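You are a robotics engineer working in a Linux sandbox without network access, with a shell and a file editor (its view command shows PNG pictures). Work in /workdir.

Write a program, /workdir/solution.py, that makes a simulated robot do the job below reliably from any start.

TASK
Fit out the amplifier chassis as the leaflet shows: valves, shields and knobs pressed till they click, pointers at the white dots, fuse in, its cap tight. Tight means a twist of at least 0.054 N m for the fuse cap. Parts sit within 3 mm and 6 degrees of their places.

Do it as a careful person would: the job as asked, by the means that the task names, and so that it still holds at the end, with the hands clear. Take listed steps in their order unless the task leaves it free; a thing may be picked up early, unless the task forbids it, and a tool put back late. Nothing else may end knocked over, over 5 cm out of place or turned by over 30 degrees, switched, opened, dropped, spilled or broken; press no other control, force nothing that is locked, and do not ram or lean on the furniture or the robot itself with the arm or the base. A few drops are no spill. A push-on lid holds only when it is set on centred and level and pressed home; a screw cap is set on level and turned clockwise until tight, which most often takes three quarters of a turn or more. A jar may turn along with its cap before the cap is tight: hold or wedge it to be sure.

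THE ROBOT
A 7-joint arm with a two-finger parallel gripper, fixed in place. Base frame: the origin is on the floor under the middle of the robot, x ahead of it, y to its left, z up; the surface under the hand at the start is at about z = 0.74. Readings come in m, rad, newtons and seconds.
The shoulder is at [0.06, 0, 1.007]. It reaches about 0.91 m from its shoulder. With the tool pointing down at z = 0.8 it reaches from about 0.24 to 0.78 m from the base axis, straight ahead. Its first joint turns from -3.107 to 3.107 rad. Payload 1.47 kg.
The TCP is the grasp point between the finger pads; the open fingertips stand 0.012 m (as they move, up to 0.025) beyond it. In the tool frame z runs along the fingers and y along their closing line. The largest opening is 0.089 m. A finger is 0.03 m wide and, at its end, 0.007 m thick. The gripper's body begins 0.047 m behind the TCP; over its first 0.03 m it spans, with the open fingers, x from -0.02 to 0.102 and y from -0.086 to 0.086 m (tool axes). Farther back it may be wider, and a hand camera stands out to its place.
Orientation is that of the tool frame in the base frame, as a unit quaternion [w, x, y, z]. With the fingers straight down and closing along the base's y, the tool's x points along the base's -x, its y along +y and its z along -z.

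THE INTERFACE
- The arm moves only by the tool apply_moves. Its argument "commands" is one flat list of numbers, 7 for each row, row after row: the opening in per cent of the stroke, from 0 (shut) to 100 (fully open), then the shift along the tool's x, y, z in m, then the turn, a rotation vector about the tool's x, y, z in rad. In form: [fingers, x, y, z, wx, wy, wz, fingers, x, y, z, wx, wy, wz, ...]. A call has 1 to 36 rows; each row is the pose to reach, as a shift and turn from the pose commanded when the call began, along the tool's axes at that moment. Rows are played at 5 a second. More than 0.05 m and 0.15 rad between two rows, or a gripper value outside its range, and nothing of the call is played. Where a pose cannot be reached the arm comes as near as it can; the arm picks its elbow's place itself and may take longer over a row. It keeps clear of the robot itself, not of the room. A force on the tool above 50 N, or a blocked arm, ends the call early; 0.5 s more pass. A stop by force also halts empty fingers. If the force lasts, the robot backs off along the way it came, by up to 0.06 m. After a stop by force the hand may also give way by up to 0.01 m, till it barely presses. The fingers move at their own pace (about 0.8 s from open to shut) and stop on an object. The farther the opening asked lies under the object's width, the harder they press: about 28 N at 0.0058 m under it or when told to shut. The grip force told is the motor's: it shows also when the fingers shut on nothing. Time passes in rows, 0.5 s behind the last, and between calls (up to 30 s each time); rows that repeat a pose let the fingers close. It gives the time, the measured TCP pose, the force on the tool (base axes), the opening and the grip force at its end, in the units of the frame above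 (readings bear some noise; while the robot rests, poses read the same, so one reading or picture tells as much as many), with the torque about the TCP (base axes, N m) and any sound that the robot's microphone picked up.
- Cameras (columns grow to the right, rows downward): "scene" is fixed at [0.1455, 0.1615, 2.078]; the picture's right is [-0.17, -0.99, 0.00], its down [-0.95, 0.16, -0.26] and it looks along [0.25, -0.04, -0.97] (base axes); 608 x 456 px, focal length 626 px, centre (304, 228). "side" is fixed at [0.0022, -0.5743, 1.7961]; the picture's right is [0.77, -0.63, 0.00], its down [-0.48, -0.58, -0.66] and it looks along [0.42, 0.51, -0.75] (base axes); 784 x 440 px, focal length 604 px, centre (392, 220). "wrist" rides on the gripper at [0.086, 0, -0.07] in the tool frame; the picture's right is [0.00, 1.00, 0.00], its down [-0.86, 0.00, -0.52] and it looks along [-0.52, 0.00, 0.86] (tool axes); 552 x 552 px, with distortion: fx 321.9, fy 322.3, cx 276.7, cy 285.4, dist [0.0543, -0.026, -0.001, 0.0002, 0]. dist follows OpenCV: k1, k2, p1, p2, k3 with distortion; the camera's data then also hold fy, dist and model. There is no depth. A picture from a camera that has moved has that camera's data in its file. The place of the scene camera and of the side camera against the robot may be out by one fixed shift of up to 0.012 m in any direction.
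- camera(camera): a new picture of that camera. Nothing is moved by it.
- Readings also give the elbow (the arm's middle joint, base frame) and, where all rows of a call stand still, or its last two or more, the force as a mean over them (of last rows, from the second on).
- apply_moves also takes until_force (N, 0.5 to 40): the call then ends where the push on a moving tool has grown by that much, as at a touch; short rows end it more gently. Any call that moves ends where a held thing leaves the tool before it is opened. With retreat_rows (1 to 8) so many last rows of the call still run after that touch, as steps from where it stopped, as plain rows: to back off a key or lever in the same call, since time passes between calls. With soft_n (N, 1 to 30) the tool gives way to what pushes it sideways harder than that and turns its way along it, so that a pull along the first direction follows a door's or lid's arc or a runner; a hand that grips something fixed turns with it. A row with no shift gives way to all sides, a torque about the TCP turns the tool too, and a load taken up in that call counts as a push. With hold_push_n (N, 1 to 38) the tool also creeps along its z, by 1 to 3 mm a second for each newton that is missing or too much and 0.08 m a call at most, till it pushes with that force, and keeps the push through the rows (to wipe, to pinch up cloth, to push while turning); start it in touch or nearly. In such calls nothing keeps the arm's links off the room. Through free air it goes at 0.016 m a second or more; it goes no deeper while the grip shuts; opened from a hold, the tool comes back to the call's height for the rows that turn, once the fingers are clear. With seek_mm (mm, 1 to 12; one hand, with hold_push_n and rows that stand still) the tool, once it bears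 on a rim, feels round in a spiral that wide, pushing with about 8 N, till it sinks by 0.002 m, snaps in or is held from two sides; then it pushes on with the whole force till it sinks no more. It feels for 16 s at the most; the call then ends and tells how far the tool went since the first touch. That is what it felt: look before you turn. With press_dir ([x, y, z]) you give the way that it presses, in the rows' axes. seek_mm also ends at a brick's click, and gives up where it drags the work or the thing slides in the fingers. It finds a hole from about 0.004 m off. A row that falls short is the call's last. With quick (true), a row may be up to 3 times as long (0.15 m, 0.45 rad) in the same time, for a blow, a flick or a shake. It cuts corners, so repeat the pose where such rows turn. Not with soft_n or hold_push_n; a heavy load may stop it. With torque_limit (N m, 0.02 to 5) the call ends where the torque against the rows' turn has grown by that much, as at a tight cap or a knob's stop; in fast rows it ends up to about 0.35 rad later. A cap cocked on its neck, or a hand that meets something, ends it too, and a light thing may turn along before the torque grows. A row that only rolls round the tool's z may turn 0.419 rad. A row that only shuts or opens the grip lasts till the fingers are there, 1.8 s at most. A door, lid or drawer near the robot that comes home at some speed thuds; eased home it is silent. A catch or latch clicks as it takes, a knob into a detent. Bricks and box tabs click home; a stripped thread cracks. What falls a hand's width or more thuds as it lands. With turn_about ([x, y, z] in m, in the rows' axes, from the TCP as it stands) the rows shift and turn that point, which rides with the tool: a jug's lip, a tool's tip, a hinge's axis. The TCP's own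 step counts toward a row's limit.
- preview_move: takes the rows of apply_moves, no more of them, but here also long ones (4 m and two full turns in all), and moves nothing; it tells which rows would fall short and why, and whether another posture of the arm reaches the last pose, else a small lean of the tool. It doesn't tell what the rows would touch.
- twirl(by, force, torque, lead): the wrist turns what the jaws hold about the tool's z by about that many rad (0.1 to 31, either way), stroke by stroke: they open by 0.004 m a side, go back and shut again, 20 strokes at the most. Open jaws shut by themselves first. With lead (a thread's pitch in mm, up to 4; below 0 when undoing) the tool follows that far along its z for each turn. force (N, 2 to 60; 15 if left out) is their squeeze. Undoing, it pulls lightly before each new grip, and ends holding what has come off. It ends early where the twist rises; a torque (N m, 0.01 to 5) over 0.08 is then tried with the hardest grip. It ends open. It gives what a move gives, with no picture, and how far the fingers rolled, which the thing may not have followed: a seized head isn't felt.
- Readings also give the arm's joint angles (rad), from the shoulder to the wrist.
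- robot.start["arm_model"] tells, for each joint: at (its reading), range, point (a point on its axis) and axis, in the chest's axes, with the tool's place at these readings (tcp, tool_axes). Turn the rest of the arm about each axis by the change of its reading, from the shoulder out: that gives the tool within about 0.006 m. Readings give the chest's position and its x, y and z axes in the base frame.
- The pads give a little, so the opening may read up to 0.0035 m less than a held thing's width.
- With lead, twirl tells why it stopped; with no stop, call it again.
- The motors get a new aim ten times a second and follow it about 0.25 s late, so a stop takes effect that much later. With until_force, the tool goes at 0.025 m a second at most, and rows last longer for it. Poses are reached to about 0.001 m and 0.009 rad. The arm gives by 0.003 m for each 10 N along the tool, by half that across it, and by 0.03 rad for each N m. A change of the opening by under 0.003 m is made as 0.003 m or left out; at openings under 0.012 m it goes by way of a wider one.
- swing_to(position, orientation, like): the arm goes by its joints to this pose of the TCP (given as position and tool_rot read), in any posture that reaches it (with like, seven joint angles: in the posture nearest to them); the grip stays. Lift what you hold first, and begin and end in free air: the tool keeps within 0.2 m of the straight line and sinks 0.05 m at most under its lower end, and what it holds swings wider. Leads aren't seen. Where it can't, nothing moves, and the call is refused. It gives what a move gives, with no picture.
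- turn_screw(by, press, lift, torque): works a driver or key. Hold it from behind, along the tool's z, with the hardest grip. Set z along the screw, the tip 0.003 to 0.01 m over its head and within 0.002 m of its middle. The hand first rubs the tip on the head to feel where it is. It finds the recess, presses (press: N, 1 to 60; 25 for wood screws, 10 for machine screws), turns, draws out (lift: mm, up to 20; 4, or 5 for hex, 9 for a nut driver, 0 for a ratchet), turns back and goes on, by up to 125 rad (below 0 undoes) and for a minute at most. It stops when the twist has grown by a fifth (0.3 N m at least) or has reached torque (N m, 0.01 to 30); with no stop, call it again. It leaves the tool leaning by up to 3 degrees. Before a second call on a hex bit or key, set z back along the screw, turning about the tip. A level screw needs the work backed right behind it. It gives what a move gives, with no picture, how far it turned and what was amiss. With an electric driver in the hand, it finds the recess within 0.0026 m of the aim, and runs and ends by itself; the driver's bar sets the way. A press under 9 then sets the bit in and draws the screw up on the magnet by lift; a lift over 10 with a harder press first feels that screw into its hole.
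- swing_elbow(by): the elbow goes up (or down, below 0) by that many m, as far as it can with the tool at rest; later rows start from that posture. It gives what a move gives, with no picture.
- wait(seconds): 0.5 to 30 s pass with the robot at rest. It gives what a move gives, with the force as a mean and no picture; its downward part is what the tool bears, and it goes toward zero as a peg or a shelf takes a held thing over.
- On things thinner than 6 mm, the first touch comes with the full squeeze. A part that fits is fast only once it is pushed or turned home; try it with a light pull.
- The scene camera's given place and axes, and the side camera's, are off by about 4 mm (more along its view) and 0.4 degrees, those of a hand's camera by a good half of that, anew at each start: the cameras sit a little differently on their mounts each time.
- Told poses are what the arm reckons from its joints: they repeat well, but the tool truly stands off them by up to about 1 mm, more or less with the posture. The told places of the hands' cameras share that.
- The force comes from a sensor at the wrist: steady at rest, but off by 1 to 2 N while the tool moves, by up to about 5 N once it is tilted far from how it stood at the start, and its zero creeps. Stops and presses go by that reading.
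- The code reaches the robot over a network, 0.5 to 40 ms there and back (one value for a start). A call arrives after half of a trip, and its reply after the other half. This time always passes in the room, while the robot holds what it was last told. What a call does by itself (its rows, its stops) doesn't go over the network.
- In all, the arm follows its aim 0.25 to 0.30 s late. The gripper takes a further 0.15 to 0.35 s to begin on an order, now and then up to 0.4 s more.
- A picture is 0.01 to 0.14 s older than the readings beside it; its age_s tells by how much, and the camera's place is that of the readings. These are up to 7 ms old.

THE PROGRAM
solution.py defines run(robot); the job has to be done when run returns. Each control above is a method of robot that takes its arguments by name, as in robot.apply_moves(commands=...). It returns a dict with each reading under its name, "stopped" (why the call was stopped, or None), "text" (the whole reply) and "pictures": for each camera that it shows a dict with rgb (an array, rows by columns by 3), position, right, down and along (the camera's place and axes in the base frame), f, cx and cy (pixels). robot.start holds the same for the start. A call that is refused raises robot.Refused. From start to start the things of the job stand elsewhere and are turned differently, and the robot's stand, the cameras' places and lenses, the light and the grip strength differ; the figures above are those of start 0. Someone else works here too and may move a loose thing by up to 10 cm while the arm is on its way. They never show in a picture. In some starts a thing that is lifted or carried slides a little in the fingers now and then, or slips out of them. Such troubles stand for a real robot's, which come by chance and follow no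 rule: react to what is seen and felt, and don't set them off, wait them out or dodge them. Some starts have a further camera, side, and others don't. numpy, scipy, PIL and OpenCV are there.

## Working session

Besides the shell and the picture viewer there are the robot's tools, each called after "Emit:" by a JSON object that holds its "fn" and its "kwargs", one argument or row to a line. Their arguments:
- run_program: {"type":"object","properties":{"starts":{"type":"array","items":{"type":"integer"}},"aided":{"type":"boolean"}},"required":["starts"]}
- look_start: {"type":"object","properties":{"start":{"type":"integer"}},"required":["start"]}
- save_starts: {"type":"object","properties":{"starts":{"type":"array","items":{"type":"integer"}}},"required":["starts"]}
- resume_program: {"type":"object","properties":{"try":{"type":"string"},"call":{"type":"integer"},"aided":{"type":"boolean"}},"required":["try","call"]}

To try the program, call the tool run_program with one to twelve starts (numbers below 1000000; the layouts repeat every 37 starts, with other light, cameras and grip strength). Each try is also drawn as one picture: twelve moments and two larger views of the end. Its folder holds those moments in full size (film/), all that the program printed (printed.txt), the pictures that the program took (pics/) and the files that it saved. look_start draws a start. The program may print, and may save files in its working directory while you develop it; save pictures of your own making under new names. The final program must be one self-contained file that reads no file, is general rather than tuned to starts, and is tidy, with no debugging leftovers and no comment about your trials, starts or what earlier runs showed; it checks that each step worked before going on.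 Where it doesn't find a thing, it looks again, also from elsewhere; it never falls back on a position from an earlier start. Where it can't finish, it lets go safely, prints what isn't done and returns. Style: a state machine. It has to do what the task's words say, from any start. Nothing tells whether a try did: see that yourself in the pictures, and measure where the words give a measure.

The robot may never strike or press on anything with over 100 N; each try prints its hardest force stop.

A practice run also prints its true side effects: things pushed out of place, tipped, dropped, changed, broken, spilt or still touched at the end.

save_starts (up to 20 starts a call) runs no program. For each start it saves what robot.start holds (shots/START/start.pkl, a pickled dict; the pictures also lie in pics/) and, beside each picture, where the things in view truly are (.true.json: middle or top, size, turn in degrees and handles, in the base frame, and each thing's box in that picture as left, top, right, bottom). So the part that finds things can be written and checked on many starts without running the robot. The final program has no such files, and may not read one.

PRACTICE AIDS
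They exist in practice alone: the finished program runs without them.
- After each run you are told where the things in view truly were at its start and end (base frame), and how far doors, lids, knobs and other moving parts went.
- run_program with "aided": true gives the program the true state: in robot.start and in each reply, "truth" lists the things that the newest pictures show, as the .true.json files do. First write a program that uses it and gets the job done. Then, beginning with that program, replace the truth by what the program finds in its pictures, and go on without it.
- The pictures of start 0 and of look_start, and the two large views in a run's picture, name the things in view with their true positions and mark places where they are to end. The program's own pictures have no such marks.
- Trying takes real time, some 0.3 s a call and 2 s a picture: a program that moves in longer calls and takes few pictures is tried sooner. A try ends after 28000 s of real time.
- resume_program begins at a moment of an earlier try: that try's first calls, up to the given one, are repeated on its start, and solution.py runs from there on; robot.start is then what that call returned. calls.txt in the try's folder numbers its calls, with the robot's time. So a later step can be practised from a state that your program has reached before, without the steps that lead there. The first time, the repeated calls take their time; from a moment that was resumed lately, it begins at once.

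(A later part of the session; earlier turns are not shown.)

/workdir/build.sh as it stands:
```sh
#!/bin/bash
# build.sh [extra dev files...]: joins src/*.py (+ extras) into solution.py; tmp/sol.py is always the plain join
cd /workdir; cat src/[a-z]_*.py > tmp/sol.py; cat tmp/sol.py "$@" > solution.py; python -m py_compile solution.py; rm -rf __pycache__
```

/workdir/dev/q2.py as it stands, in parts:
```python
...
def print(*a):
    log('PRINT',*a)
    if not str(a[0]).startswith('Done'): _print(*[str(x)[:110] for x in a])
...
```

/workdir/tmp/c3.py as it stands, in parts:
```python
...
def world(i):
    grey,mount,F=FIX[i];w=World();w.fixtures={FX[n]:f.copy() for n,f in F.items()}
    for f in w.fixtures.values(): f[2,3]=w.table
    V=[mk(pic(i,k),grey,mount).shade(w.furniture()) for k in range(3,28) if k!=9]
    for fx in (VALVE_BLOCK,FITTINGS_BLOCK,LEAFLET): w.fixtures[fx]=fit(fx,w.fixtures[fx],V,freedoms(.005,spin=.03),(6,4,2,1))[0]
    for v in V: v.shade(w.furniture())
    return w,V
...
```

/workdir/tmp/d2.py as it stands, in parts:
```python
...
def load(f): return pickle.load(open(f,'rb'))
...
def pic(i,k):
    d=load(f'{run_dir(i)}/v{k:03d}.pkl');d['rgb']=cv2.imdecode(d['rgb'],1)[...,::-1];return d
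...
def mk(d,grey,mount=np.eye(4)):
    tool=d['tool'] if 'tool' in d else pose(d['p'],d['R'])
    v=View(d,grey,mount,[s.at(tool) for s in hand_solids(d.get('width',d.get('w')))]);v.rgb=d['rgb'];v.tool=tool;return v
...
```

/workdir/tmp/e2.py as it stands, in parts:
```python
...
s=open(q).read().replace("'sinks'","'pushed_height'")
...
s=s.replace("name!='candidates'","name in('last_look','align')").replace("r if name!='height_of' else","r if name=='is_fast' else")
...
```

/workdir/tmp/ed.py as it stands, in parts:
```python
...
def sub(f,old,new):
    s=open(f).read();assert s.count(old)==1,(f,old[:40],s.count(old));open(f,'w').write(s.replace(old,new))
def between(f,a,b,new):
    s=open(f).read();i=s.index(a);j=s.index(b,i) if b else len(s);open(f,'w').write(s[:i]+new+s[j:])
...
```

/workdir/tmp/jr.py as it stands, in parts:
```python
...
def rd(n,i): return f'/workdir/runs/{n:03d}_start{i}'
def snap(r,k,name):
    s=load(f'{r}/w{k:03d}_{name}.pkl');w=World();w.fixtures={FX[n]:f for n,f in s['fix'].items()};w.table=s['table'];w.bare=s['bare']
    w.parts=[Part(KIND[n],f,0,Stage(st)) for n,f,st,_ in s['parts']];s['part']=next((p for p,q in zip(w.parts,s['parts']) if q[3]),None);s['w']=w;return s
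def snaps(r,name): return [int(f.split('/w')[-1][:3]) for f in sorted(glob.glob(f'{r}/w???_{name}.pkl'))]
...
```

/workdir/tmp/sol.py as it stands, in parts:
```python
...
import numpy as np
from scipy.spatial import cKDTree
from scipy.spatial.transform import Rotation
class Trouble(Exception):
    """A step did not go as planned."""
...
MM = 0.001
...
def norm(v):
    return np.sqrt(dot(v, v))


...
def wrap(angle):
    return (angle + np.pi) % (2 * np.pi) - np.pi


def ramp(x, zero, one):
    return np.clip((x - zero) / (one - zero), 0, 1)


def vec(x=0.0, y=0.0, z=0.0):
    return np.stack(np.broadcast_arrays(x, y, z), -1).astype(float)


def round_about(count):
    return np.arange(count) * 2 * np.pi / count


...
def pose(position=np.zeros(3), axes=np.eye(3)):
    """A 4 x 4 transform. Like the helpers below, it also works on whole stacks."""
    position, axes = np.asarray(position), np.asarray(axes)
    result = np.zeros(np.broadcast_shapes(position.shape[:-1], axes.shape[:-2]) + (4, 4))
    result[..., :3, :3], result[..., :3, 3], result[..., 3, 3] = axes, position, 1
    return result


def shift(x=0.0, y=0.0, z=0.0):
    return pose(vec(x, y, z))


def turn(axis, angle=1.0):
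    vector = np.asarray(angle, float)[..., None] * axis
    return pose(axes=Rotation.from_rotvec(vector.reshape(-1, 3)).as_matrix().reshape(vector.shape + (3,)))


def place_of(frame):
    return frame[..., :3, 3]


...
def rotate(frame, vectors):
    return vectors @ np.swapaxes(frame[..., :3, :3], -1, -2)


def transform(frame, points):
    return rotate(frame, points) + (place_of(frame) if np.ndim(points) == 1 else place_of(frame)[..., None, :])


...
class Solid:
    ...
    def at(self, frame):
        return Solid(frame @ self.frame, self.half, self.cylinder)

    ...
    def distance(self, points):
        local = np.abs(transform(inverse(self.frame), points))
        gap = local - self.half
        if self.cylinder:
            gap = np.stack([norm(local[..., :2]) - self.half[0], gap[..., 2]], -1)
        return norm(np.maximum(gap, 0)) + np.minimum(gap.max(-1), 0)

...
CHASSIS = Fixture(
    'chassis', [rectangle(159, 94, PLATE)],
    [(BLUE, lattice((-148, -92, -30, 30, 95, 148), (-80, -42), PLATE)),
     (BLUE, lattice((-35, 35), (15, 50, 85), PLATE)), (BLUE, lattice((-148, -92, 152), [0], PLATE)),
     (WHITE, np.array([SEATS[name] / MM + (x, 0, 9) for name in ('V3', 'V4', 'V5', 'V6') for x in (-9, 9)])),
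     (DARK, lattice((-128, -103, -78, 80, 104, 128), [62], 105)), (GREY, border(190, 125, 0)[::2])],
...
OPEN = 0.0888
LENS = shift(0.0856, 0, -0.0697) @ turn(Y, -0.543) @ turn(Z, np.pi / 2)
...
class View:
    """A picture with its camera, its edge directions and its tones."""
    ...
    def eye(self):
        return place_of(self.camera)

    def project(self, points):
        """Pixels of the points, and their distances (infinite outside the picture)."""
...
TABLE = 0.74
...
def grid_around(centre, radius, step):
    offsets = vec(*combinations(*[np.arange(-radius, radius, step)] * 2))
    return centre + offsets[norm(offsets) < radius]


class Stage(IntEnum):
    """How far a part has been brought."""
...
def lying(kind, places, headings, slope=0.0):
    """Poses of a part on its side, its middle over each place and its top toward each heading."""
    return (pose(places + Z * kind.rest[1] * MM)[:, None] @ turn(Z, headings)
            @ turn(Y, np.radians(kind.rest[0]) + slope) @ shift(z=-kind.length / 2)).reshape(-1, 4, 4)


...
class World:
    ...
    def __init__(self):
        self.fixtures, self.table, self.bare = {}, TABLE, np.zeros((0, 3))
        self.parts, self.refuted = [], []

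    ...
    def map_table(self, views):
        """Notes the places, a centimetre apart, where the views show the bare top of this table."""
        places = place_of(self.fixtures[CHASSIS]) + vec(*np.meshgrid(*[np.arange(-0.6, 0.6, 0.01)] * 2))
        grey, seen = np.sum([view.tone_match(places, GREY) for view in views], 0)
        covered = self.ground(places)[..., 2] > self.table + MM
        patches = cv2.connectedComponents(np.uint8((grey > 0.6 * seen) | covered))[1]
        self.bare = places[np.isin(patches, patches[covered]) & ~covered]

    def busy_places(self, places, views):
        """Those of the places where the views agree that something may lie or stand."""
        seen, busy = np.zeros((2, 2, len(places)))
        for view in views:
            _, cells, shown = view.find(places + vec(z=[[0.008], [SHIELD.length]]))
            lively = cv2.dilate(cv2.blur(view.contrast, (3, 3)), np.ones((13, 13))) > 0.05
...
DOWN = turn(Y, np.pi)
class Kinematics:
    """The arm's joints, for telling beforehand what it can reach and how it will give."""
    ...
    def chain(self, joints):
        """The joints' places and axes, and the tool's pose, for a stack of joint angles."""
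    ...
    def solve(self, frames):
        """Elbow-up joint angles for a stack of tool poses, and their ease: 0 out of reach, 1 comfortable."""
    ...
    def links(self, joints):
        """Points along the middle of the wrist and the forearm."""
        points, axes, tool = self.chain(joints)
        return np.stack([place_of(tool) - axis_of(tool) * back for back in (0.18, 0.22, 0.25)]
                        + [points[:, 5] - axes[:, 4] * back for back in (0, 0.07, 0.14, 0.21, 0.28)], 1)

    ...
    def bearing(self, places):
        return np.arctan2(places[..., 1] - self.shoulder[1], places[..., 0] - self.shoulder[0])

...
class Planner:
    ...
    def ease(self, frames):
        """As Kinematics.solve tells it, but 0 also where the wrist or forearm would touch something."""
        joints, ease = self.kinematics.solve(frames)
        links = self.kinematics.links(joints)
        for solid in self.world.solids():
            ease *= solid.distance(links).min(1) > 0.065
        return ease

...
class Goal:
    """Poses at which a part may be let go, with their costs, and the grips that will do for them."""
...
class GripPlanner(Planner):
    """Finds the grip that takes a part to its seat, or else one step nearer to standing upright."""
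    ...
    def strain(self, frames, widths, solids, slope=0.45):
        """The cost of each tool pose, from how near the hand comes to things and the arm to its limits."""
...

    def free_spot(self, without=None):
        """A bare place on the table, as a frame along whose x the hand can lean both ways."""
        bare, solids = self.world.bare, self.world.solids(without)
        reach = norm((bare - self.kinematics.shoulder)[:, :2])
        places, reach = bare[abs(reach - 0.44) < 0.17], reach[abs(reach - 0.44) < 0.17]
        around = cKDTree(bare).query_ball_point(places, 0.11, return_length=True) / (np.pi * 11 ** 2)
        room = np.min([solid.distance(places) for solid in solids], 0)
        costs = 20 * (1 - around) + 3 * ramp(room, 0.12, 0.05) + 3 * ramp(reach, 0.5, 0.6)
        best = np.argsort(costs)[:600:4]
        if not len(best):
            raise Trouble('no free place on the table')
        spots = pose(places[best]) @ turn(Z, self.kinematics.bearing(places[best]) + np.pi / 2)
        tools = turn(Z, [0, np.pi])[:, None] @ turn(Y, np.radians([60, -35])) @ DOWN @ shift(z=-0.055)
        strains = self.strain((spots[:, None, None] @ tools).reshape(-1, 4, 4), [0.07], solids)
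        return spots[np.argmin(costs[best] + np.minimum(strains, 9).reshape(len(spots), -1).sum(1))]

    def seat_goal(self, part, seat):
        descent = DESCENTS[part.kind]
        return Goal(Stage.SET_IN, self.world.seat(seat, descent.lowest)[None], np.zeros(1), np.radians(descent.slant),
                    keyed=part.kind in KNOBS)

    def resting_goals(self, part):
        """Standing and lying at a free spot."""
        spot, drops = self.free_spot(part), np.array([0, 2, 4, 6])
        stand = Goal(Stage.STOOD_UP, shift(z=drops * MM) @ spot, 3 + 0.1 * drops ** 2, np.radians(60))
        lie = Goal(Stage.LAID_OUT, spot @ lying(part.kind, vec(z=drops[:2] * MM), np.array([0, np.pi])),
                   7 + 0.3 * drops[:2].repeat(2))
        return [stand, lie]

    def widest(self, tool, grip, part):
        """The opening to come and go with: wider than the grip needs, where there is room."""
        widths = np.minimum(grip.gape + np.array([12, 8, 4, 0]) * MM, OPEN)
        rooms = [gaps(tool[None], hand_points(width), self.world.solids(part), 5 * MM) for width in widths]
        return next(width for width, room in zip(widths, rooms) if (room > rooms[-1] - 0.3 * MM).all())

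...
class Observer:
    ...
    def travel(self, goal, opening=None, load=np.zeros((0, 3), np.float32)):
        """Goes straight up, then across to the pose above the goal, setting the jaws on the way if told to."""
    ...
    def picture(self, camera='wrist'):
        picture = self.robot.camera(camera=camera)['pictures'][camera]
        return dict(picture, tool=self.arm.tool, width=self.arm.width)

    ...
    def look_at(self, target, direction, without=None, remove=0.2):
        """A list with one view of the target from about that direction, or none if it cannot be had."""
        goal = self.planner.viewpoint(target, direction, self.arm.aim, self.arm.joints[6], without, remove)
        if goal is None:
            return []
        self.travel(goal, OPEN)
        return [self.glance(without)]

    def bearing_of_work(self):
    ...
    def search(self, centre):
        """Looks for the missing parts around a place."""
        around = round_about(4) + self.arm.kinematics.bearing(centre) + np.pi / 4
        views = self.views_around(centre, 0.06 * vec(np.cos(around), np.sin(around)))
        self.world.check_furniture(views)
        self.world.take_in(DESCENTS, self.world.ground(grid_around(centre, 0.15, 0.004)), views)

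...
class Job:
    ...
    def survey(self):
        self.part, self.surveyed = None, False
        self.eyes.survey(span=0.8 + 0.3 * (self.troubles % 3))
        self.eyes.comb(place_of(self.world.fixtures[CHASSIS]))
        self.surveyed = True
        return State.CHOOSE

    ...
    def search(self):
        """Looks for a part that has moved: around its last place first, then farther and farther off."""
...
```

```bash
cd /workdir && cat tmp/jr.py tmp/mv.sh tmp/ed.py; for s in 41; do echo == $s; awk '/FORCED DROP fuse cap/{f=1} f' runs/017_start$s/log.txt | grep -v "furn" | cut -c1-200 | head -60; done
```

```text
# helpers for job runs
from d2 import *
KIND={k.name:k for k in KN}
def rd(n,i): return f'/workdir/runs/{n:03d}_start{i}'
def snap(r,k,name):
    s=load(f'{r}/w{k:03d}_{name}.pkl');w=World();w.fixtures={FX[n]:f for n,f in s['fix'].items()};w.table=s['table'];w.bare=s['bare']
    w.parts=[Part(KIND[n],f,0,Stage(st)) for n,f,st,_ in s['parts']];s['part']=next((p for p,q in zip(w.parts,s['parts']) if q[3]),None);s['w']=w;return s
def snaps(r,name): return [int(f.split('/w')[-1][:3]) for f in sorted(glob.glob(f'{r}/w???_{name}.pkl'))]
def vw(r,k,s):
    d=pic(r,k);v=mk(d,s['grey'],s['mount']).shade(s['w'].solids(s['part']));v.truth=d['truth'];v.width=d['width'];return v
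#!/bin/bash
# mv.sh RUN START FROM TO
sed 's/ q\[[^]]*\]//; s/ tq\[[^]]*\]//; s/.stops so far[^N]*N.,\? \?//; s/  */ /g' /workdir/runs/$1_start$2/moves.txt | awk -v a=$3 -v b=$4 '{n=substr($1,2)+0} n>=a&&n<=b' | cut -c1-${5:-200}
import os;os.chdir('/workdir')
def sub(f,old,new):
    s=open(f).read();assert s.count(old)==1,(f,old[:40],s.count(old));open(f,'w').write(s.replace(old,new))
def between(f,a,b,new):
    s=open(f).read();i=s.index(a);j=s.index(b,i) if b else len(s);open(f,'w').write(s[:i]+new+s[j:])
A,B,C,D,E,F,G,H,J=['src/'+n for n in sorted(os.listdir('src')) if n.endswith('.py')]
== 41
[1219 c700 p114] PRINT insert: FORCED DROP fuse cap
[1219 c700 p114] recover  (0s)
[1302 c743 p130] search  (9s)
[1302 c743 p130] choose ======== fuse cap FUSE (0s)
[1302 c743 p130] PRINT The fuse cap is not where it was; looking for it.
[1302 c743 p130] inspect true-est [-295.3   88.2   61.3] tilt 0/89 yaw 152.0/131.9 (0s)
[1323 c756 p136] search  (3s)
[1323 c756 p136] choose ======== fuse cap FUSE (0s)
[1323 c756 p136] PRINT The fuse cap is not where it was; looking for it.
[1323 c756 p136] inspect true-est [-236.    20.7   61.3] tilt 0/89 yaw 152.0/132.6 (0s)
[1330 c760 p138] search  (1s)
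[1330 c760 p138] choose ======== fuse cap FUSE (0s)
[1330 c760 p138] PRINT The fuse cap is not where it was; looking for it.
[1330 c760 p138] inspect true-est [-232.8   17.4   61.3] tilt 0/89 yaw 152.0/144.0 (0s)
[1338 c764 p140] search  (1s)
[1338 c764 p140] choose ======== fuse cap FUSE (0s)
[1338 c764 p140] PRINT The fuse cap is not where it was; looking for it.
[1338 c764 p140] inspect true-est [-249.4   34.5   61.3] tilt 0/89 yaw 152.0/-46.1 (0s)
[1344 c768 p142] search  (1s)
[1344 c768 p142] choose ======== fuse cap FUSE (0s)
[1344 c768 p142] PRINT The fuse cap is not where it was; looking for it.
[1344 c768 p142] inspect true-est [-264.2   51.2   61.3] tilt 0/89 yaw 152.0/-47.9 (0s)
[1351 c772 p144] search  (1s)
[1351 c772 p144] choose ======== fuse cap FUSE (0s)
[1351 c772 p144] PRINT The fuse cap is not where it was; looking for it.
[1351 c772 p144] inspect true-est [-296.1   85.2   61.3] tilt 0/89 yaw 152.0/132.8 (0s)
[1443 c820 p165] search  (11s)
[1443 c820 p165] choose ======== fuse cap FUSE (0s)
[1454 c825 p167] PRINT The fuse cap is not where it was; looking for it.
[1454 c825 p167] inspect true-est [-144.9  157.7    6.3] tilt 0/89 yaw 152.0/35.4 (1s)
[1497 c846 p175] search  (5s)
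[1497 c846 p175] choose ======== fuse cap FUSE (0s)
[1506 c850 p177] PRINT The fuse cap is not where it was; looking for it.
[1506 c850 p177] inspect true-est [-105.9  207.8    5.6] tilt 0/0 yaw 152.0/0.0 (1s)
[1525 c859 p181] search  (2s)
[1525 c859 p181] choose ======== fuse cap FUSE (0s)
[1532 c863 p183] PRINT The fuse cap is not where it was; looking for it.
[1532 c863 p183] inspect true-est [  9.9 122.    5.6] tilt 0/0 yaw 152.0/0.0 (1s)
[1550 c871 p186] search  (2s)
[1550 c871 p186] choose ======== fuse cap FUSE (0s)
[1562 c877 p188] PRINT The fuse cap is not where it was; looking for it.
[1562 c877 p188] inspect true-est [-6.8  7.6  6.3] tilt 0/89 yaw 152.0/-137.2 (1s)
[1596 c897 p196] search  (4s)
[1600 c899 p196] withdraw  (0s)
[1600 c899 p196] PRINT Not done: the fuse cap at FUSE.
[1603 c901 p197] END steps left 1 MB 718
```

```bash
cd /workdir && grep -h "withdraw" runs/017_start*/log.txt | cut -c1-220; echo; grep -n -B12 -A6 "blocked" runs/018_start28/log.txt | grep -v furn | cut -c1-200
```

```text
[2972 c1605 p518] withdraw  (0s)
[1723 c949 p229] withdraw  (0s)
[1532 c898 p239] withdraw  (0s)
[1136 c582 p128] withdraw  (0s)
[1600 c899 p196] withdraw  (0s)
[1292 c706 p170] withdraw  (0s)

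228-[935 c555 p94] inspect true-est [-0.8  0.9  0.1] tilt 180/180 yaw 179.0/0.0 -> LAID_OUT lean 30 slant 150 w 22 cost 16.3 (6s)
229-[949 c559 p95]   settle n1 1.13 moved [-0.13 -0.42  0.  ]
230-[949 c559 p95] last_look true-est [-0.7  0.9  0.1] tilt 180/180 yaw 179.0/0.0 (0s)
231-[956 c563 p95]   is_fast False
232-[956 c563 p95] pick  (0s)
233-[967 c567 p96] carry w 22.0 g28 true-est [-0.2 -0.6  0.1] tilt 89/89 yaw -177.0/94.0 plan  [-0.7 -0.6  0.4] tilt 8 (0s)
234-[974 c571 p96] set_down true-est [ 1.   0.2 16.8] tilt 89/89 yaw -177.0/-87.3 (0s)
236-[988 c578 p98]   seen n2 1.12 mouth 0.42
237-[988 c578 p98] inspect true-est [-0.1 -0.1  0.8] tilt 88/89 yaw -177.0/-86.5 -> STOOD_UP lean 59 slant 30 w 22 cost 11.1 (5s)
238-[1004 c583 p99]   settle n1 0.97 moved [ 0.09 -0.38  0.  ]
239-[1004 c583 p99] last_look true-est [-0.2  0.2  0.8] tilt 88/89 yaw -177.0/-86.5 (0s)
240:[1009 c586 p99] PRINT pick: stopped in row 1: the arm was blocked (hand on something outside); the commanded pose is now the measured one
241-[1010 c587 p99] recover  (0s)
243-[1025 c594 p101]   seen n2 1.11 mouth 0.41
244-[1025 c594 p101] inspect true-est [-0.8  0.1  0.8] tilt 88/89 yaw -176.0/-85.8 -> STOOD_UP lean 29 slant 60 w 22 cost 12.4 (4s)
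245-[1040 c599 p102]   settle n1 1.05 moved [0.   0.85 0.  ]
246-[1040 c599 p102] last_look true-est [-0.8 -0.2  0.8] tilt 88/89 yaw -176.0/-86.1 (0s)
```

```bash
cd /workdir && tmp/mv.sh 018 28 582 588 260; for s in 23 28 29; do echo == $s; grep -B3 -A2 "the force on the tool\|above 50\|force stop\|too hard" runs/018_start$s/moves.txt | sed 's/ q\[[^]]*\]//; s/ tq\[[^]]*\]//; s/  */ /g' | cut -c1-260 | head -7; done; grep -h -o "stopped in row [0-9]*: [a-z A-Z0-9(]*" runs/018_start*/moves.txt | sed 's/row [0-9]*//' | sort | uniq -c
```

```text
c582 t1004.4 p[561.9 4.7 808.9] f[ 1.7 -0.2 -0.6] w40.0 g0.0 []
c584 t1005.7 p[562.9 5.2 793.1] f[ 1.5 -0.1 -0.7] w40.0 g0.1 []
c585 t1007.5 p[562.9 4.2 775.1] f[ 1.6 -0.2 -0.8] w40.0 g0.1 ['the wrist leant on something, up to 44 N', 'hardest press of base, trunk or arm so far: 44 N', ]
c586 t1009.3 p[552.4 7.6 782.2] f[ 1.5 0.2 -0.5] w21.5 g16.8 ['the wrist leant on something, up to 55 N', 'hardest press of base, trunk or arm so far: 55 N', 'stopped in row 1: the arm was blocked (hand on something outside); the commanded pose is now the meas
c587 t1010.7 p[552.6 7.5 782.4] f[ 1.6 0.3 -0.7] w33.5 g0.1 ['hardest press of base, trunk or arm so far: 55 N', ]
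c588 t1012.5 p[552.1 7.4 928.6] f[ 1.9 -0.2 -0.7] w33.5 g0.1 ['hardest press of base, trunk or arm so far: 55 N', ]
== 23
c120 t225.3 p[414.7 460.4 881.3] f[ 0.4 -0.5 9.9] w0.0 g22.1 []
c121 t226.1 p[414.4 460.6 880.6] f[ 0.1 -0.3 12.1] w0.0 g22.5 []
c122 t226.9 p[415.2 460.8 880.5] f[ 0. -0.6 13.8] w0.0 g22.1 []
c123 t227.8 p[414.7 460.4 878.3] f[0.4 0.4 1.2] w0.0 g22.3 ['heard: snap', 'stops so far: 1, the hardest at 50 N', 'stopped in row 1: the force on the tool passed its limit at 50 N (the readings are from after the stop); the commanded pose is now the measured 
c124 t228.6 p[414.7 460.6 878.5] f[0.4 0. 0.3] w0.0 g21.6 ['stops so far: 1, the hardest at 50 N']
c125 t229.4 p[415. 460.8 889.8] f[ 0.2 0.1 -0.2] w0.0 g21.6 ['stops so far: 1, the hardest at 50 N']
== 28
c426 t738.1 p[389.3 406.5 915.7] f[-0.1 -0.1 16.4] w0.0 g22.6 []
c427 t738.9 p[388.8 405.8 915.4] f[ 0.2 -0.1 18.5] w0.0 g21.6 []
c428 t739.6 p[388.9 406.3 915.2] f[ 0.1 0. 20.1] w0.0 g22.3 []
c429 t740.3 p[388. 405.1 911.7] f[ 0.4 -0.4 1.8] w0.0 g22.6 ['heard: snap', 'stops so far: 1, the hardest at 50 N', 'stopped in row 1: the force on the tool passed its limit at 50 N (the readings are from after the stop); the commanded pose is now the measured
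c430 t741.0 p[388.9 406.7 911.9] f[0.5 0.3 0.5] w0.0 g22.5 ['stops so far: 1, the hardest at 50 N']
c431 t741.8 p[388.5 406.1 923.3] f[0.6 0.8 0. ] w0.0 g22.6 ['stops so far: 1, the hardest at 50 N']
== 29
c415 t765.6 p[328.7 489.1 916.2] f[ 1. 0.5 15. ] w0.0 g22.1 []
c416 t766.4 p[329.1 489. 916. ] f[ 0.9 0.5 17.4] w0.0 g21.3 []
c417 t767.2 p[328.8 489.3 915.7] f[ 1.1 0.5 19.2] w0.0 g21.9 []
c418 t768.2 p[328.8 488.3 912. ] f[ 0.5 -0.1 0.7] w0.0 g21.9 ['heard: snap', 'stops so far: 1, the hardest at 50 N', 'stopped in row 1: the force on the tool passed its limit at 50 N (the readings are from after the stop); the commanded pose is now the measure
c419 t769.0 p[328.7 488.8 912. ] f[0.4 0.4 0.2] w0.0 g21.3 ['stops so far: 1, the hardest at 50 N']
c420 t769.8 p[328.2 488.5 923.5] f[ 0.5 0.2 -0.3] w0.0 g21.7 ['stops so far: 1, the hardest at 50 N']
      1 stopped in : the arm was blocked (hand on something outside
      3 stopped in : the force on the tool passed its limit at 50 N (the readings are from after the stop
      1 stopped in : the held thing left the tool
```

```bash
cd /workdir && grep -c "leant" runs/01[3-8]_start*/moves.txt | grep -v ":0"; grep -h "leant" runs/01[3-8]_start*/moves.txt | sed 's/ tq\[[^]]*\]//; s/  */ /g' | cut -c1-200; cd tmp; rm -f a.png; cat > e1.py <<'E'
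from jr import *
r=rd(18,28);s=snap(r,99,'pick');w=s['w']
K=Kinematics(load('../shots/28/start.pkl'))
import re
l=[x for x in open(r+'/moves.txt') if x.startswith('c585 ')][0]
q=np.array(re.search(r' q\[([^]]*)\]',l).group(1).split(),float);print(q)
P,A_,T=K.chain(q[None]);print(P[0]*1000,T[0]);L=K.links(q[None])[0];print(L*1000)
print(K.solve(T))
for f,x in w.fixtures.items(): print(f.name,place_of(x)*1000,np.degrees(np.arctan2(x[1,0],x[0,0])),min(s.at(x).distance(L).min() for s in f.solids)*1000)
E
python e1.py; ls ../runs/018_start28/film ../runs/018_start28/pics | head -24
```

```text
runs/018_start28/moves.txt:2
c585 t1007.5 p[562.9 4.2 775.1] f[ 1.6 -0.2 -0.8] w40.0 g0.1 q[-0.6 0.77 0.29 1.78 0.77 1.24 -2.47] ['the wrist leant on something, up to 44 N', 'hardest press of base, trunk or arm so far: 44 N', 'st
c586 t1009.3 p[552.4 7.6 782.2] f[ 1.5 0.2 -0.5] w21.5 g16.8 q[-0.61 0.72 0.29 1.83 0.78 1.24 -2.48] ['the wrist leant on something, up to 55 N', 'hardest press of base, trunk or arm so far: 55 N', 's
[-0.6   0.77  0.29  1.78  0.77  1.24 -2.47]
[[  60.      0.1  1007.  ]
 [  60.      0.1  1007.  ]
 [ 228.37 -115.05 1217.3 ]
 [ 266.6  -123.06 1182.32]
 [ 525.35 -178.42  951.45]
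 [ 525.35 -178.42  951.45]
 [ 569.76 -122.98  850.65]] [[-0.03  1.   -0.05  0.56]
 [ 0.51  0.06  0.86  0.01]
 [ 0.86  0.   -0.51  0.77]
 [ 0.    0.    0.    1.  ]]
[[ 571.14 -148.9   866.1 ]
 [ 573.02 -183.2   886.58]
 [ 574.43 -208.93  901.94]
 [ 525.35 -178.42  951.45]
 [ 483.78 -173.7  1007.57]
 [ 442.21 -168.97 1063.69]
 [ 400.64 -164.25 1119.81]
 [ 359.07 -159.53 1175.94]]
(array([[-0.36,  0.75,  0.  ,  1.76,  0.94,  1.36, -2.56]]), array([0.43]))
chassis [289.43 484.68 739.2 ] -37.711783471907715 512.5943196161597
fittings block [470.83 282.66 739.45] -47.491134402559354 354.8089553789831
valve block [ 63.48 663.63 739.45] -44.92741538127052 870.3559893762956
leaflet [504.16 639.25 739.45] -45.73976991128577 584.3861026900252
../runs/018_start28/film:
00_0s.png
01_36s.png
02_74s.png
03_142s.png
04_203s.png
05_281s.png
06_398s.png
07_558s.png
08_765s.png
09_900s.png
10_1059s.png
11_1240s.png

../runs/018_start28/pics:
000_scene.json
000_scene.png
000_side.json
000_side.png
000_wrist.json
000_wrist.png
001_scene.json
001_scene.png
002_wrist.json
```

```bash
cd /workdir/tmp; rm -f a.png; cat > e2.py <<'E'
from jr import *
r=rd(18,28);s=snap(r,99,'pick');w=s['w']
st=load('../shots/28/start.pkl');ims=[]
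for c in ('scene','side'):
    p=st['pictures'][c];v=View(p,np.zeros(3));im=p['rgb'][...,::-1].copy()
    for u in v.project(w.bare[::3])[0]: cv2.circle(im,tuple(int(x) for x in u),0,(0,160,0),-1)
    for u in v.project(np.array([[.563,.02,.74],[.57,-.123,.85],[.574,-.209,.90],[.525,-.178,.951]]))[0]: cv2.circle(im,tuple(int(x) for x in u),3,(0,0,255),1)
    ims.append(im[:440])
cv2.imwrite('a.png',np.hstack(ims))
E
python e2.py
```

```text
(no output)
```

View /workdir/tmp/a.png

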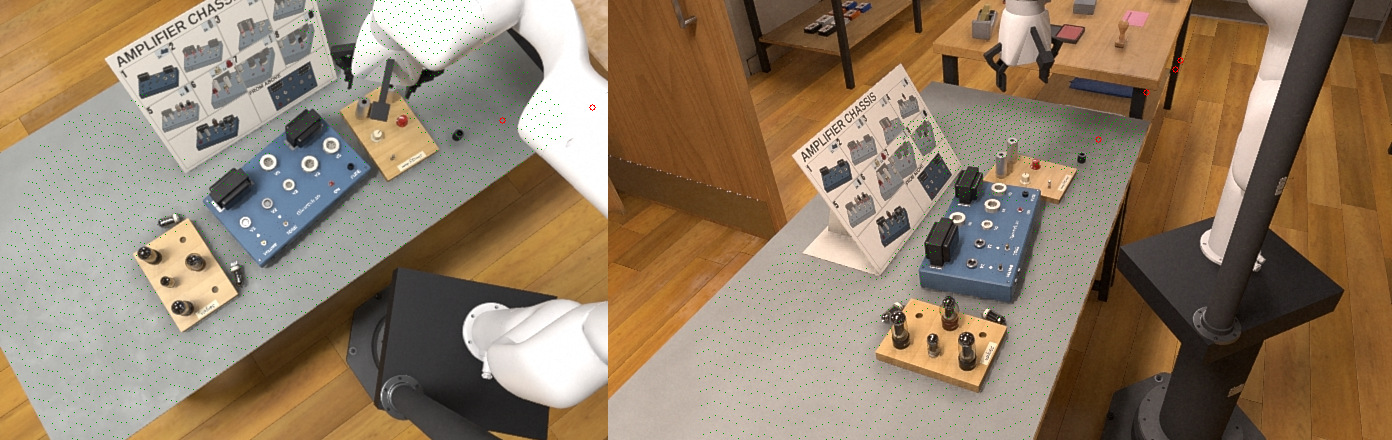

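```bash
cd /workdir/tmp; rm -f a.png; cat > e2.py <<'E'
from jr import *
r=rd(18,28);s=snap(r,99,'pick');w=s['w']
ims=[]
pts=np.array([[.563,.02,.74],[.57,-.123,.85],[.574,-.209,.90],[.525,-.178,.951]])
for k in range(2,103):
    d=pic(r,k)
    if d['cam']!='wrist': continue
    v=mk(d,s['grey'],s['mount'])
    ok=np.isfinite(v.project(np.array([[.58,-.22,.8]]))[1])
    if ok.any():
        im=d['rgb'][...,::-1].copy();print(k,v.eye)
        for u in v.project(pts)[0]: cv2.circle(im,tuple(int(x) for x in u),4,(0,0,255),1)
        ims.append(cv2.resize(im,(400,400)))
st=load('../shots/28/start.pkl');p=st['pictures']['side'];print(p['position']);v=View(p,np.zeros(3))
for px in ((572,66),(325,42)):
  ray=rotate(v.camera,vec(*((np.array(px)-v.centre)/v.focal),1))
  for z in (.74,.8,.85,.9): print(px,z,v.eye+ray*(z-v.eye[2])/ray[2])
ims.append(cv2.resize(p['rgb'][:200,400:600,::-1],(400,400)))
cv2.imwrite('a.png',np.hstack(ims[-3:]))
E
python e2.py
```

```text
3 [0.58 0.18 1.16]
35 [0.57 0.12 0.99]
37 [0.59 0.15 0.8 ]
52 [0.56 0.12 0.99]
56 [0.45 0.42 0.97]
75 [0.3  0.47 0.96]
97 [0.56 0.17 0.97]
101 [0.56 0.17 0.96]
[-0.62  0.85  1.64]
(572, 66) 0.74 [ 0.85 -0.47  0.74]
(572, 66) 0.8 [ 0.75 -0.38  0.8 ]
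(572, 66) 0.85 [ 0.67 -0.31  0.85]
(572, 66) 0.9 [ 0.58 -0.23  0.9 ]
(325, 42) 0.74 [1.37 0.22 0.74]
(325, 42) 0.8 [1.24 0.26 0.8 ]
(325, 42) 0.85 [1.13 0.3  0.85]
(325, 42) 0.9 [1.01 0.33 0.9 ]
```

View /workdir/tmp/a.png

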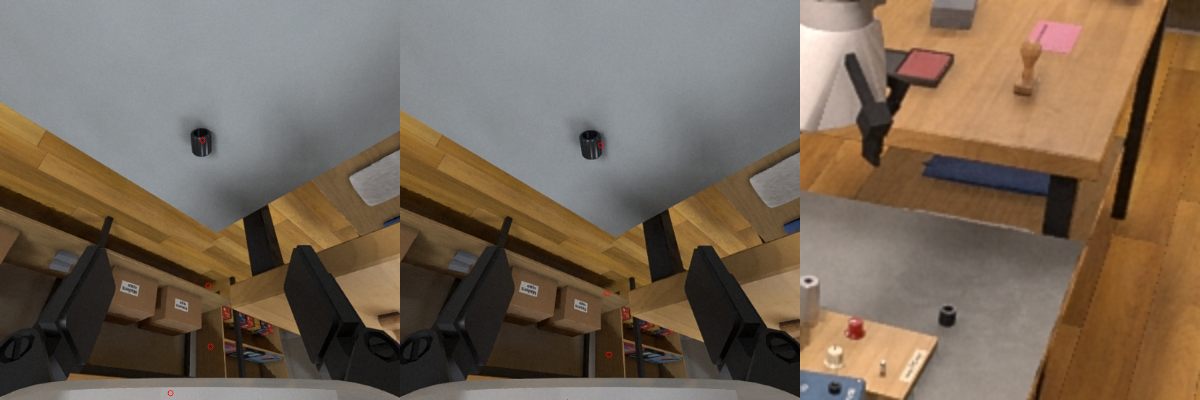

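```bash
cd /workdir; cd tmp; rm -f a.png; cat > e3.py <<'E'
from jr import *
import re
from scipy.spatial import ConvexHull
tiles=[]
for r in sorted(glob.glob('../runs/01[5678]_start*')):
    n=int(r.split('start')[1]);ks=snaps(r,'choose')
    if not ks or n>=40: continue
    s=snap(r,ks[0],'choose');w=s['w'];K=Kinematics(load('../shots/%d/start.pkl'%n))
    Q=np.array([re.search(r' q\[([^]]*)\]',l).group(1).split() for l in open(r+'/moves.txt')],float)
    L=K.links(Q);T=K.chain(Q)[2]
    H=ConvexHull(np.vstack([w.bare[:,:2],.2*np.stack([np.cos(round_about(12)),np.sin(round_about(12))],1)])).equations
    over=lambda p:(p[...,:2]@H[:,:2].T+H[:,2]).max(-1)
    o=over(L);i=np.unravel_index(o.argmax(),o.shape)
    print(r[8:],'rect',np.round(cv2.minAreaRect(np.float32(w.bare[:,:2]))[1],2),'links %.3f z %.2f'%(o.max(),L[i][2]),'tcp %.3f'%over(place_of(T)).max(),'parts %.3f'%max(over(p.middle) for p in w.parts))
    im=np.full((200,200,3),255,np.uint8);px=lambda p:(int(110-p[1]*100),int(150-p[0]*100))
    for p in w.bare: cv2.circle(im,px(p),0,(190,190,190))
    for p in L[:,:4].reshape(-1,3): cv2.circle(im,px(p),0,(0,0,255) if p[2]<1 else (255,120,0))
    cv2.circle(im,px((0,0)),4,(0,0,0));cv2.putText(im,str(n),(2,14),0,.5,(0,0,0));tiles.append(im)
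tiles+=[tiles[0]*0]*(-len(tiles)%6)
cv2.imwrite('a.png',np.vstack([np.hstack(tiles[i:i+6]) for i in range(0,len(tiles),6)]))
E
python e3.py
```

```text
015_start1 rect [0.69 1.36] links 0.155 z 1.30 tcp 0.093 parts -0.281
015_start14 rect [0.69 1.35] links 0.078 z 0.92 tcp -0.053 parts -0.231
015_start16 rect [0.69 1.36] links 0.223 z 1.30 tcp 0.167 parts -0.280
015_start19 rect [0.66 1.35] links 0.031 z 1.06 tcp -0.145 parts -0.235
015_start27 rect [0.69 1.36] links 0.188 z 1.30 tcp 0.135 parts -0.262
015_start31 rect [0.69 1.37] links 0.112 z 1.23 tcp 0.147 parts -0.271
015_start35 rect [0.76 1.36] links 0.108 z 0.90 tcp -0.097 parts -0.295
016_start16 rect [0.69 1.35] links 0.088 z 1.05 tcp 0.021 parts -0.219
016_start3 rect [0.66 1.36] links -0.014 z 1.12 tcp -0.146 parts -0.285
016_start38 rect [0.69 1.36] links 0.073 z 0.92 tcp -0.103 parts -0.281
016_start5 rect [0.69 1.35] links 0.017 z 0.99 tcp -0.136 parts -0.255
016_start7 rect [0.69 1.35] links 0.112 z 0.92 tcp -0.080 parts -0.274
017_start10 rect [0.69 1.35] links 0.186 z 1.30 tcp 0.136 parts -0.302
017_start12 rect [0.69 1.36] links 0.156 z 1.31 tcp 0.093 parts -0.251
017_start15 rect [0.68 1.35] links 0.161 z 1.31 tcp 0.107 parts -0.297
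017_start18 rect [0.67 1.36] links 0.026 z 1.05 tcp -0.106 parts -0.275
018_start11 rect [1.19 0.69] links 0.080 z 0.92 tcp -0.080 parts -0.267
018_start17 rect [1.19 0.69] links 0.083 z 1.05 tcp -0.037 parts -0.254
018_start22 rect [0.69 1.36] links -0.058 z 0.99 tcp -0.151 parts -0.266
018_start23 rect [0.69 1.4 ] links 0.031 z 0.91 tcp -0.153 parts -0.303
018_start28 rect [0.69 1.35] links 0.088 z 0.94 tcp -0.101 parts -0.257
018_start29 rect [0.69 1.36] links 0.032 z 1.10 tcp -0.093 parts -0.292
018_start30 rect [0.69 1.36] links -0.004 z 0.98 tcp -0.101 parts -0.274
```

View /workdir/tmp/a.png

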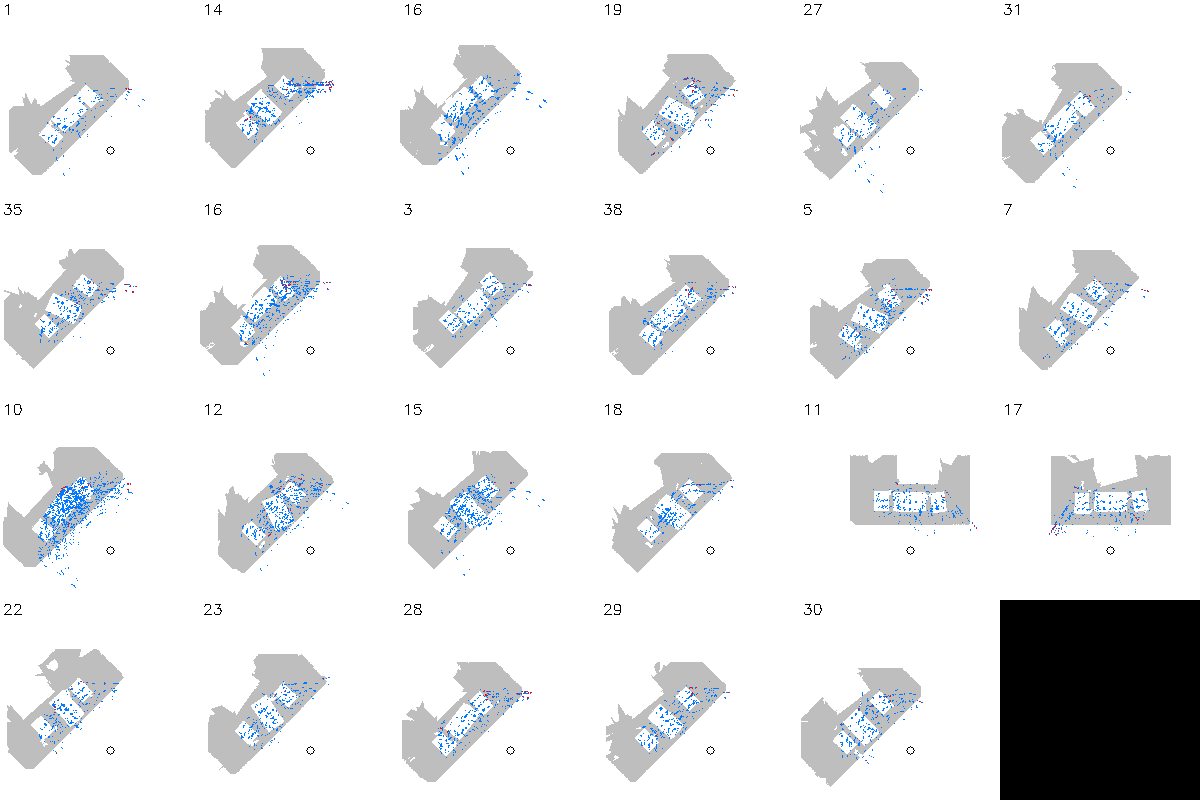

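```bash
cd /workdir/tmp; rm -f a.png; cat > e4.py <<'E'
from jr import *
t=[]
for n in range(40):
    p=load('../shots/%d/start.pkl'%n)['pictures'];im=cv2.resize(p.get('side',p['scene'])['rgb'][...,::-1],(200,130),interpolation=cv2.INTER_AREA);cv2.putText(im,str(n),(2,14),0,.5,(0,255,255));t.append(im)
cv2.imwrite('a.png',np.vstack([np.hstack(t[i:i+8]) for i in range(0,40,8)]))
E
python e4.py
```

```text
(no output)
```

View /workdir/tmp/a.png

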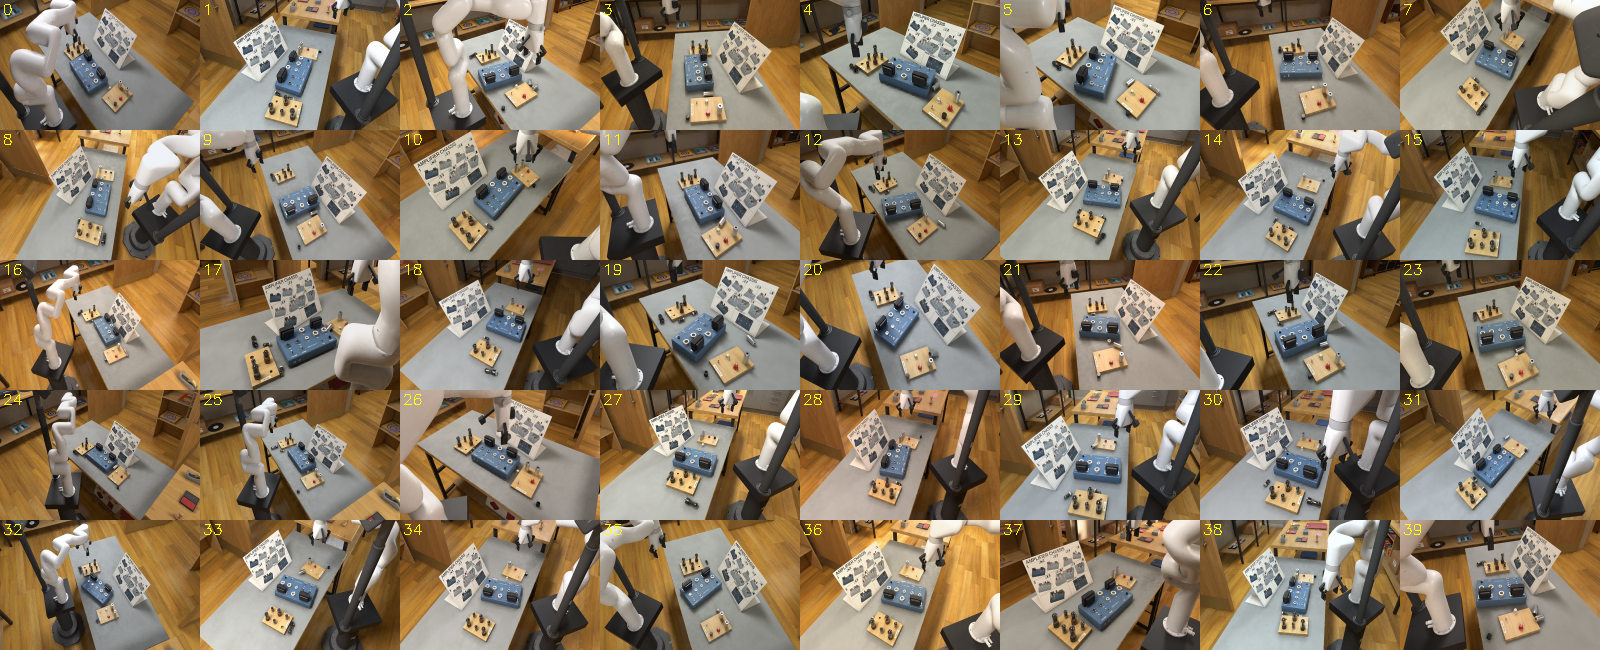

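```bash
cd /workdir/tmp; cat > ed1.py <<'E'
from ed import *
sub(A,"from scipy.spatial import cKDTree","from scipy.spatial import ConvexHull, cKDTree")
sub(D,"""        self.fixtures, self.table, self.bare = {}, TABLE, np.zeros((0, 3))
""","""        self.fixtures, self.table, self.bare, self.bounds = {}, TABLE, np.zeros((0, 3)), np.zeros((0, 3))
""")
sub(D,"""        places = place_of(self.fixtures[CHASSIS]) + vec(*np.meshgrid(*[np.arange(-0.6, 0.6, 0.01)] * 2))""",
"""        places = place_of(self.fixtures[CHASSIS]) + vec(*np.meshgrid(*[np.arange(-0.7, 0.7, 0.01)] * 2))""")
sub(D,"""        self.bare = places[np.isin(patches, patches[covered]) & ~covered]
""","""        self.bare = places[np.isin(patches, patches[covered]) & ~covered]
        self.bounds = ConvexHull(np.concatenate([self.bare, grid_around(0, 0.2, 0.02)])[:, :2]).equations

    def overhang(self, points):
        \"\"\"How far the points lie outside the space that is known to be free: over the table, and from there to the robot.\"\"\"
        return np.max(points[..., :2] @ self.bounds[:, :2].T + self.bounds[:, 2], -1, initial=-1)
""")
sub(F,"""        \"\"\"As Kinematics.solve tells it, but 0 also where the wrist or forearm would touch something.\"\"\"
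        joints, ease = self.kinematics.solve(frames)
        links = self.kinematics.links(joints)
""","""        \"\"\"As Kinematics.solve tells it, but 0 also where the arm would touch something or reach out beyond the table.\"\"\"
        joints, ease = self.kinematics.solve(frames)
        links = self.kinematics.links(joints)
        outline = np.hstack([links, transform(frames, np.array([0 * Z, place_of(LENS)]))])
        ease *= ramp(self.world.overhang(outline).max(1), -0.01, -0.05)
""")
between(G,"    def free_spot(","    def seat_goal(",'''    def free_spot(self, without=None):
        """A bare place on the table, the headings toward which the hand can best lean there, and their costs."""
        bare, solids, headings = self.world.bare, self.world.solids(without), round_about(16)
        reach = norm((bare - self.kinematics.shoulder)[:, :2])
        places, reach = bare[abs(reach - 0.44) < 0.17], reach[abs(reach - 0.44) < 0.17]
        around = cKDTree(bare).query_ball_point(places, 0.11, return_length=True) / (np.pi * 11 ** 2)
        room = np.min([solid.distance(places) for solid in solids], 0)
        costs = 20 * (1 - around) + 3 * ramp(room, 0.12, 0.05) + 3 * ramp(reach, 0.5, 0.6)
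        best = np.argsort(costs)[:400:8]
        if not len(best):
            raise Trouble('no free place on the table')
        tools = turn(Z, headings)[:, None] @ turn(Y, np.radians([60, 35])) @ DOWN @ turn(Z, [0, np.pi]) @ shift(z=-0.055)
        tools = pose(places[best])[:, None, None] @ tools
        strains = np.minimum(self.strain(tools.reshape(-1, 4, 4), [0.07], solids), 9).reshape(tools.shape[:3]).sum(2)
        spot = np.argmin(costs[best] + np.sort(strains)[:, :6].mean(1))
        return places[best[spot]], headings[np.argsort(strains[spot])[:6]], np.sort(strains[spot])[:6]

''')
between(G,"        spot, drops = self.free_spot(part)","    def widest(",'''        (spot, headings, strains), drops = self.free_spot(part), np.array([0, 2, 4, 6])
        stand = Goal(Stage.STOOD_UP, pose(spot + vec(z=drops * MM)), 3 + 0.1 * drops ** 2, np.radians(60))
        lie = Goal(Stage.LAID_OUT, lying(part.kind, spot + vec(z=drops[:2] * MM), headings),
                   7 + np.add.outer(0.3 * drops[:2], 0.5 * (strains - strains[0])).ravel())
        return [stand, lie]

''')
sub(H,"""            self.travel(goal, OPEN)
            pictures.append(self.picture())
""","""            if self.planner.ease(goal[None])[0] > 0:
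                self.travel(goal, OPEN)
                pictures.append(self.picture())
""")
sub(J,"span=0.8 + 0.3 * (self.troubles % 3)","span=0.8 + 0.1 * (self.troubles % 3)")
E
python ed1.py; cd ..; ./build.sh dev/hook.py dev/q2.py; cd tmp; cat > e5.py <<'E'
from jr import *
import time
np.set_printoptions(precision=2,suppress=True,linewidth=200)
for r in sorted(glob.glob('../runs/01[568]_start*')):
    n=int(r.split('start')[1]);ks=snaps(r,'choose')
    if not ks or n>=40: continue
    s=snap(r,ks[0],'choose');w=s['w'];K=Kinematics(load('../shots/%d/start.pkl'%n));P=GripPlanner(K,w)
    t=time.time();sp,h,c=P.free_spot();print(n,sp[:2],'over %.2f'%w.overhang(sp),np.degrees(wrap(h-K.bearing(sp))).round(),c,'%.1fs'%(time.time()-t))
E
sed -i "s/w.bare=s\['bare'\]/w.bare=s['bare'];w.bounds=ConvexHull(np.concatenate([w.bare,grid_around(0,.2,.02)])[:,:2]).equations if len(w.bare) else w.bounds/" jr.py; python e5.py
```

```text
1 [ 0.63 -0.04] over -0.14 [  94.  117.   72.  139. -153. -131.] [ 1.8   2.21  2.47  2.94 10.6  10.85] 1.3s
14 [0.44 0.2 ] over -0.37 [ -96.  -73.  -28.   17. -118.  -51.] [2.95 3.3  9.14 9.14 9.14 9.14] 0.9s
16 [0.23 0.44] over -0.40 [  89.  111. -114.   66.  134.  -91.] [2.58 2.87 2.92 3.   9.14 9.14] 0.9s
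19 [ 0.62 -0.04] over -0.20 [  72.  117.   94. -131.  139.  -63.] [1.56 3.42 9.14 9.14 9.17 9.55] 1.2s
27 [0.61 0.01] over -0.11 [ 89.  66. 111. 134.  44. 156.] [ 1.98  2.    2.3   2.92  9.24 10.89] 1.0s
31 [0.58 0.06] over -0.16 [  60.   83.  105.  128.   38. -142.] [2.06 2.12 2.36 2.89 9.14 9.48] 0.7s
35 [0.66 0.02] over -0.17 [ 133. -137.   88.   66.  111.  156.] [ 2.46  9.14  9.14  9.43  9.63 10.84] 0.9s
16 [0.23 0.44] over -0.40 [  89.  112. -113.   67.  134.  -91.] [2.57 2.85 2.89 2.99 9.14 9.14] 1.0s
3 [0.12 0.47] over -0.30 [  75.   52.   97.   30.  120. -128.] [2.55 2.69 2.84 9.14 9.14 9.14] 1.2s
38 [ 0.63 -0.06] over -0.12 [  74.   96.  119.  141. -151.   51.] [ 1.66  1.81  2.25  3.22 10.39 10.77] 1.2s
5 [ 0.61 -0.01] over -0.18 [  68.   91.  136.  113. -134.   46.] [1.72 1.95 3.75 4.39 9.14 9.32] 1.1s
7 [ 0.66 -0.07] over -0.20 [ 119.  142.   74.   97. -128. -106.] [ 3.2   3.95  9.14  9.14  9.14 10.05] 1.1s
11 [ 0.39 -0.5 ] over -0.10 [  79.  124.  102. -146.  147. -123.] [ 1.25  4.92  9.14  9.79  9.96 10.36] 1.2s
17 [ 0.35 -0.47] over -0.13 [  81.  104.  126.   59. -144.  149.] [ 1.89  3.4   4.01  9.14  9.65 10.15] 1.0s
22 [0.65 0.03] over -0.17 [  87.  109.  132.   64. -138.  154.] [ 1.5   2.3   2.51  9.14  9.14 10.71] 1.1s
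23 [ 0.67 -0.02] over -0.14 [  92.  114.  137.   69. -133. -156.] [ 1.41  1.86  2.55  9.14 10.2  10.86] 1.1s
28 [0.56 0.01] over -0.14 [ 66.  88. 111.  21. 133.  43.] [2.35 2.38 3.22 9.14 9.14 9.14] 0.9s
29 [ 0.63 -0.03] over -0.11 [  93.  115.   70.  138.   48. -155.] [ 1.85  2.24  2.24  2.91 10.44 10.76] 0.8s
30 [0.59 0.04] over -0.13 [  64.   86.  109.  131.   41. -139.] [2.   2.15 2.42 2.99 9.14 9.69] 0.9s
```

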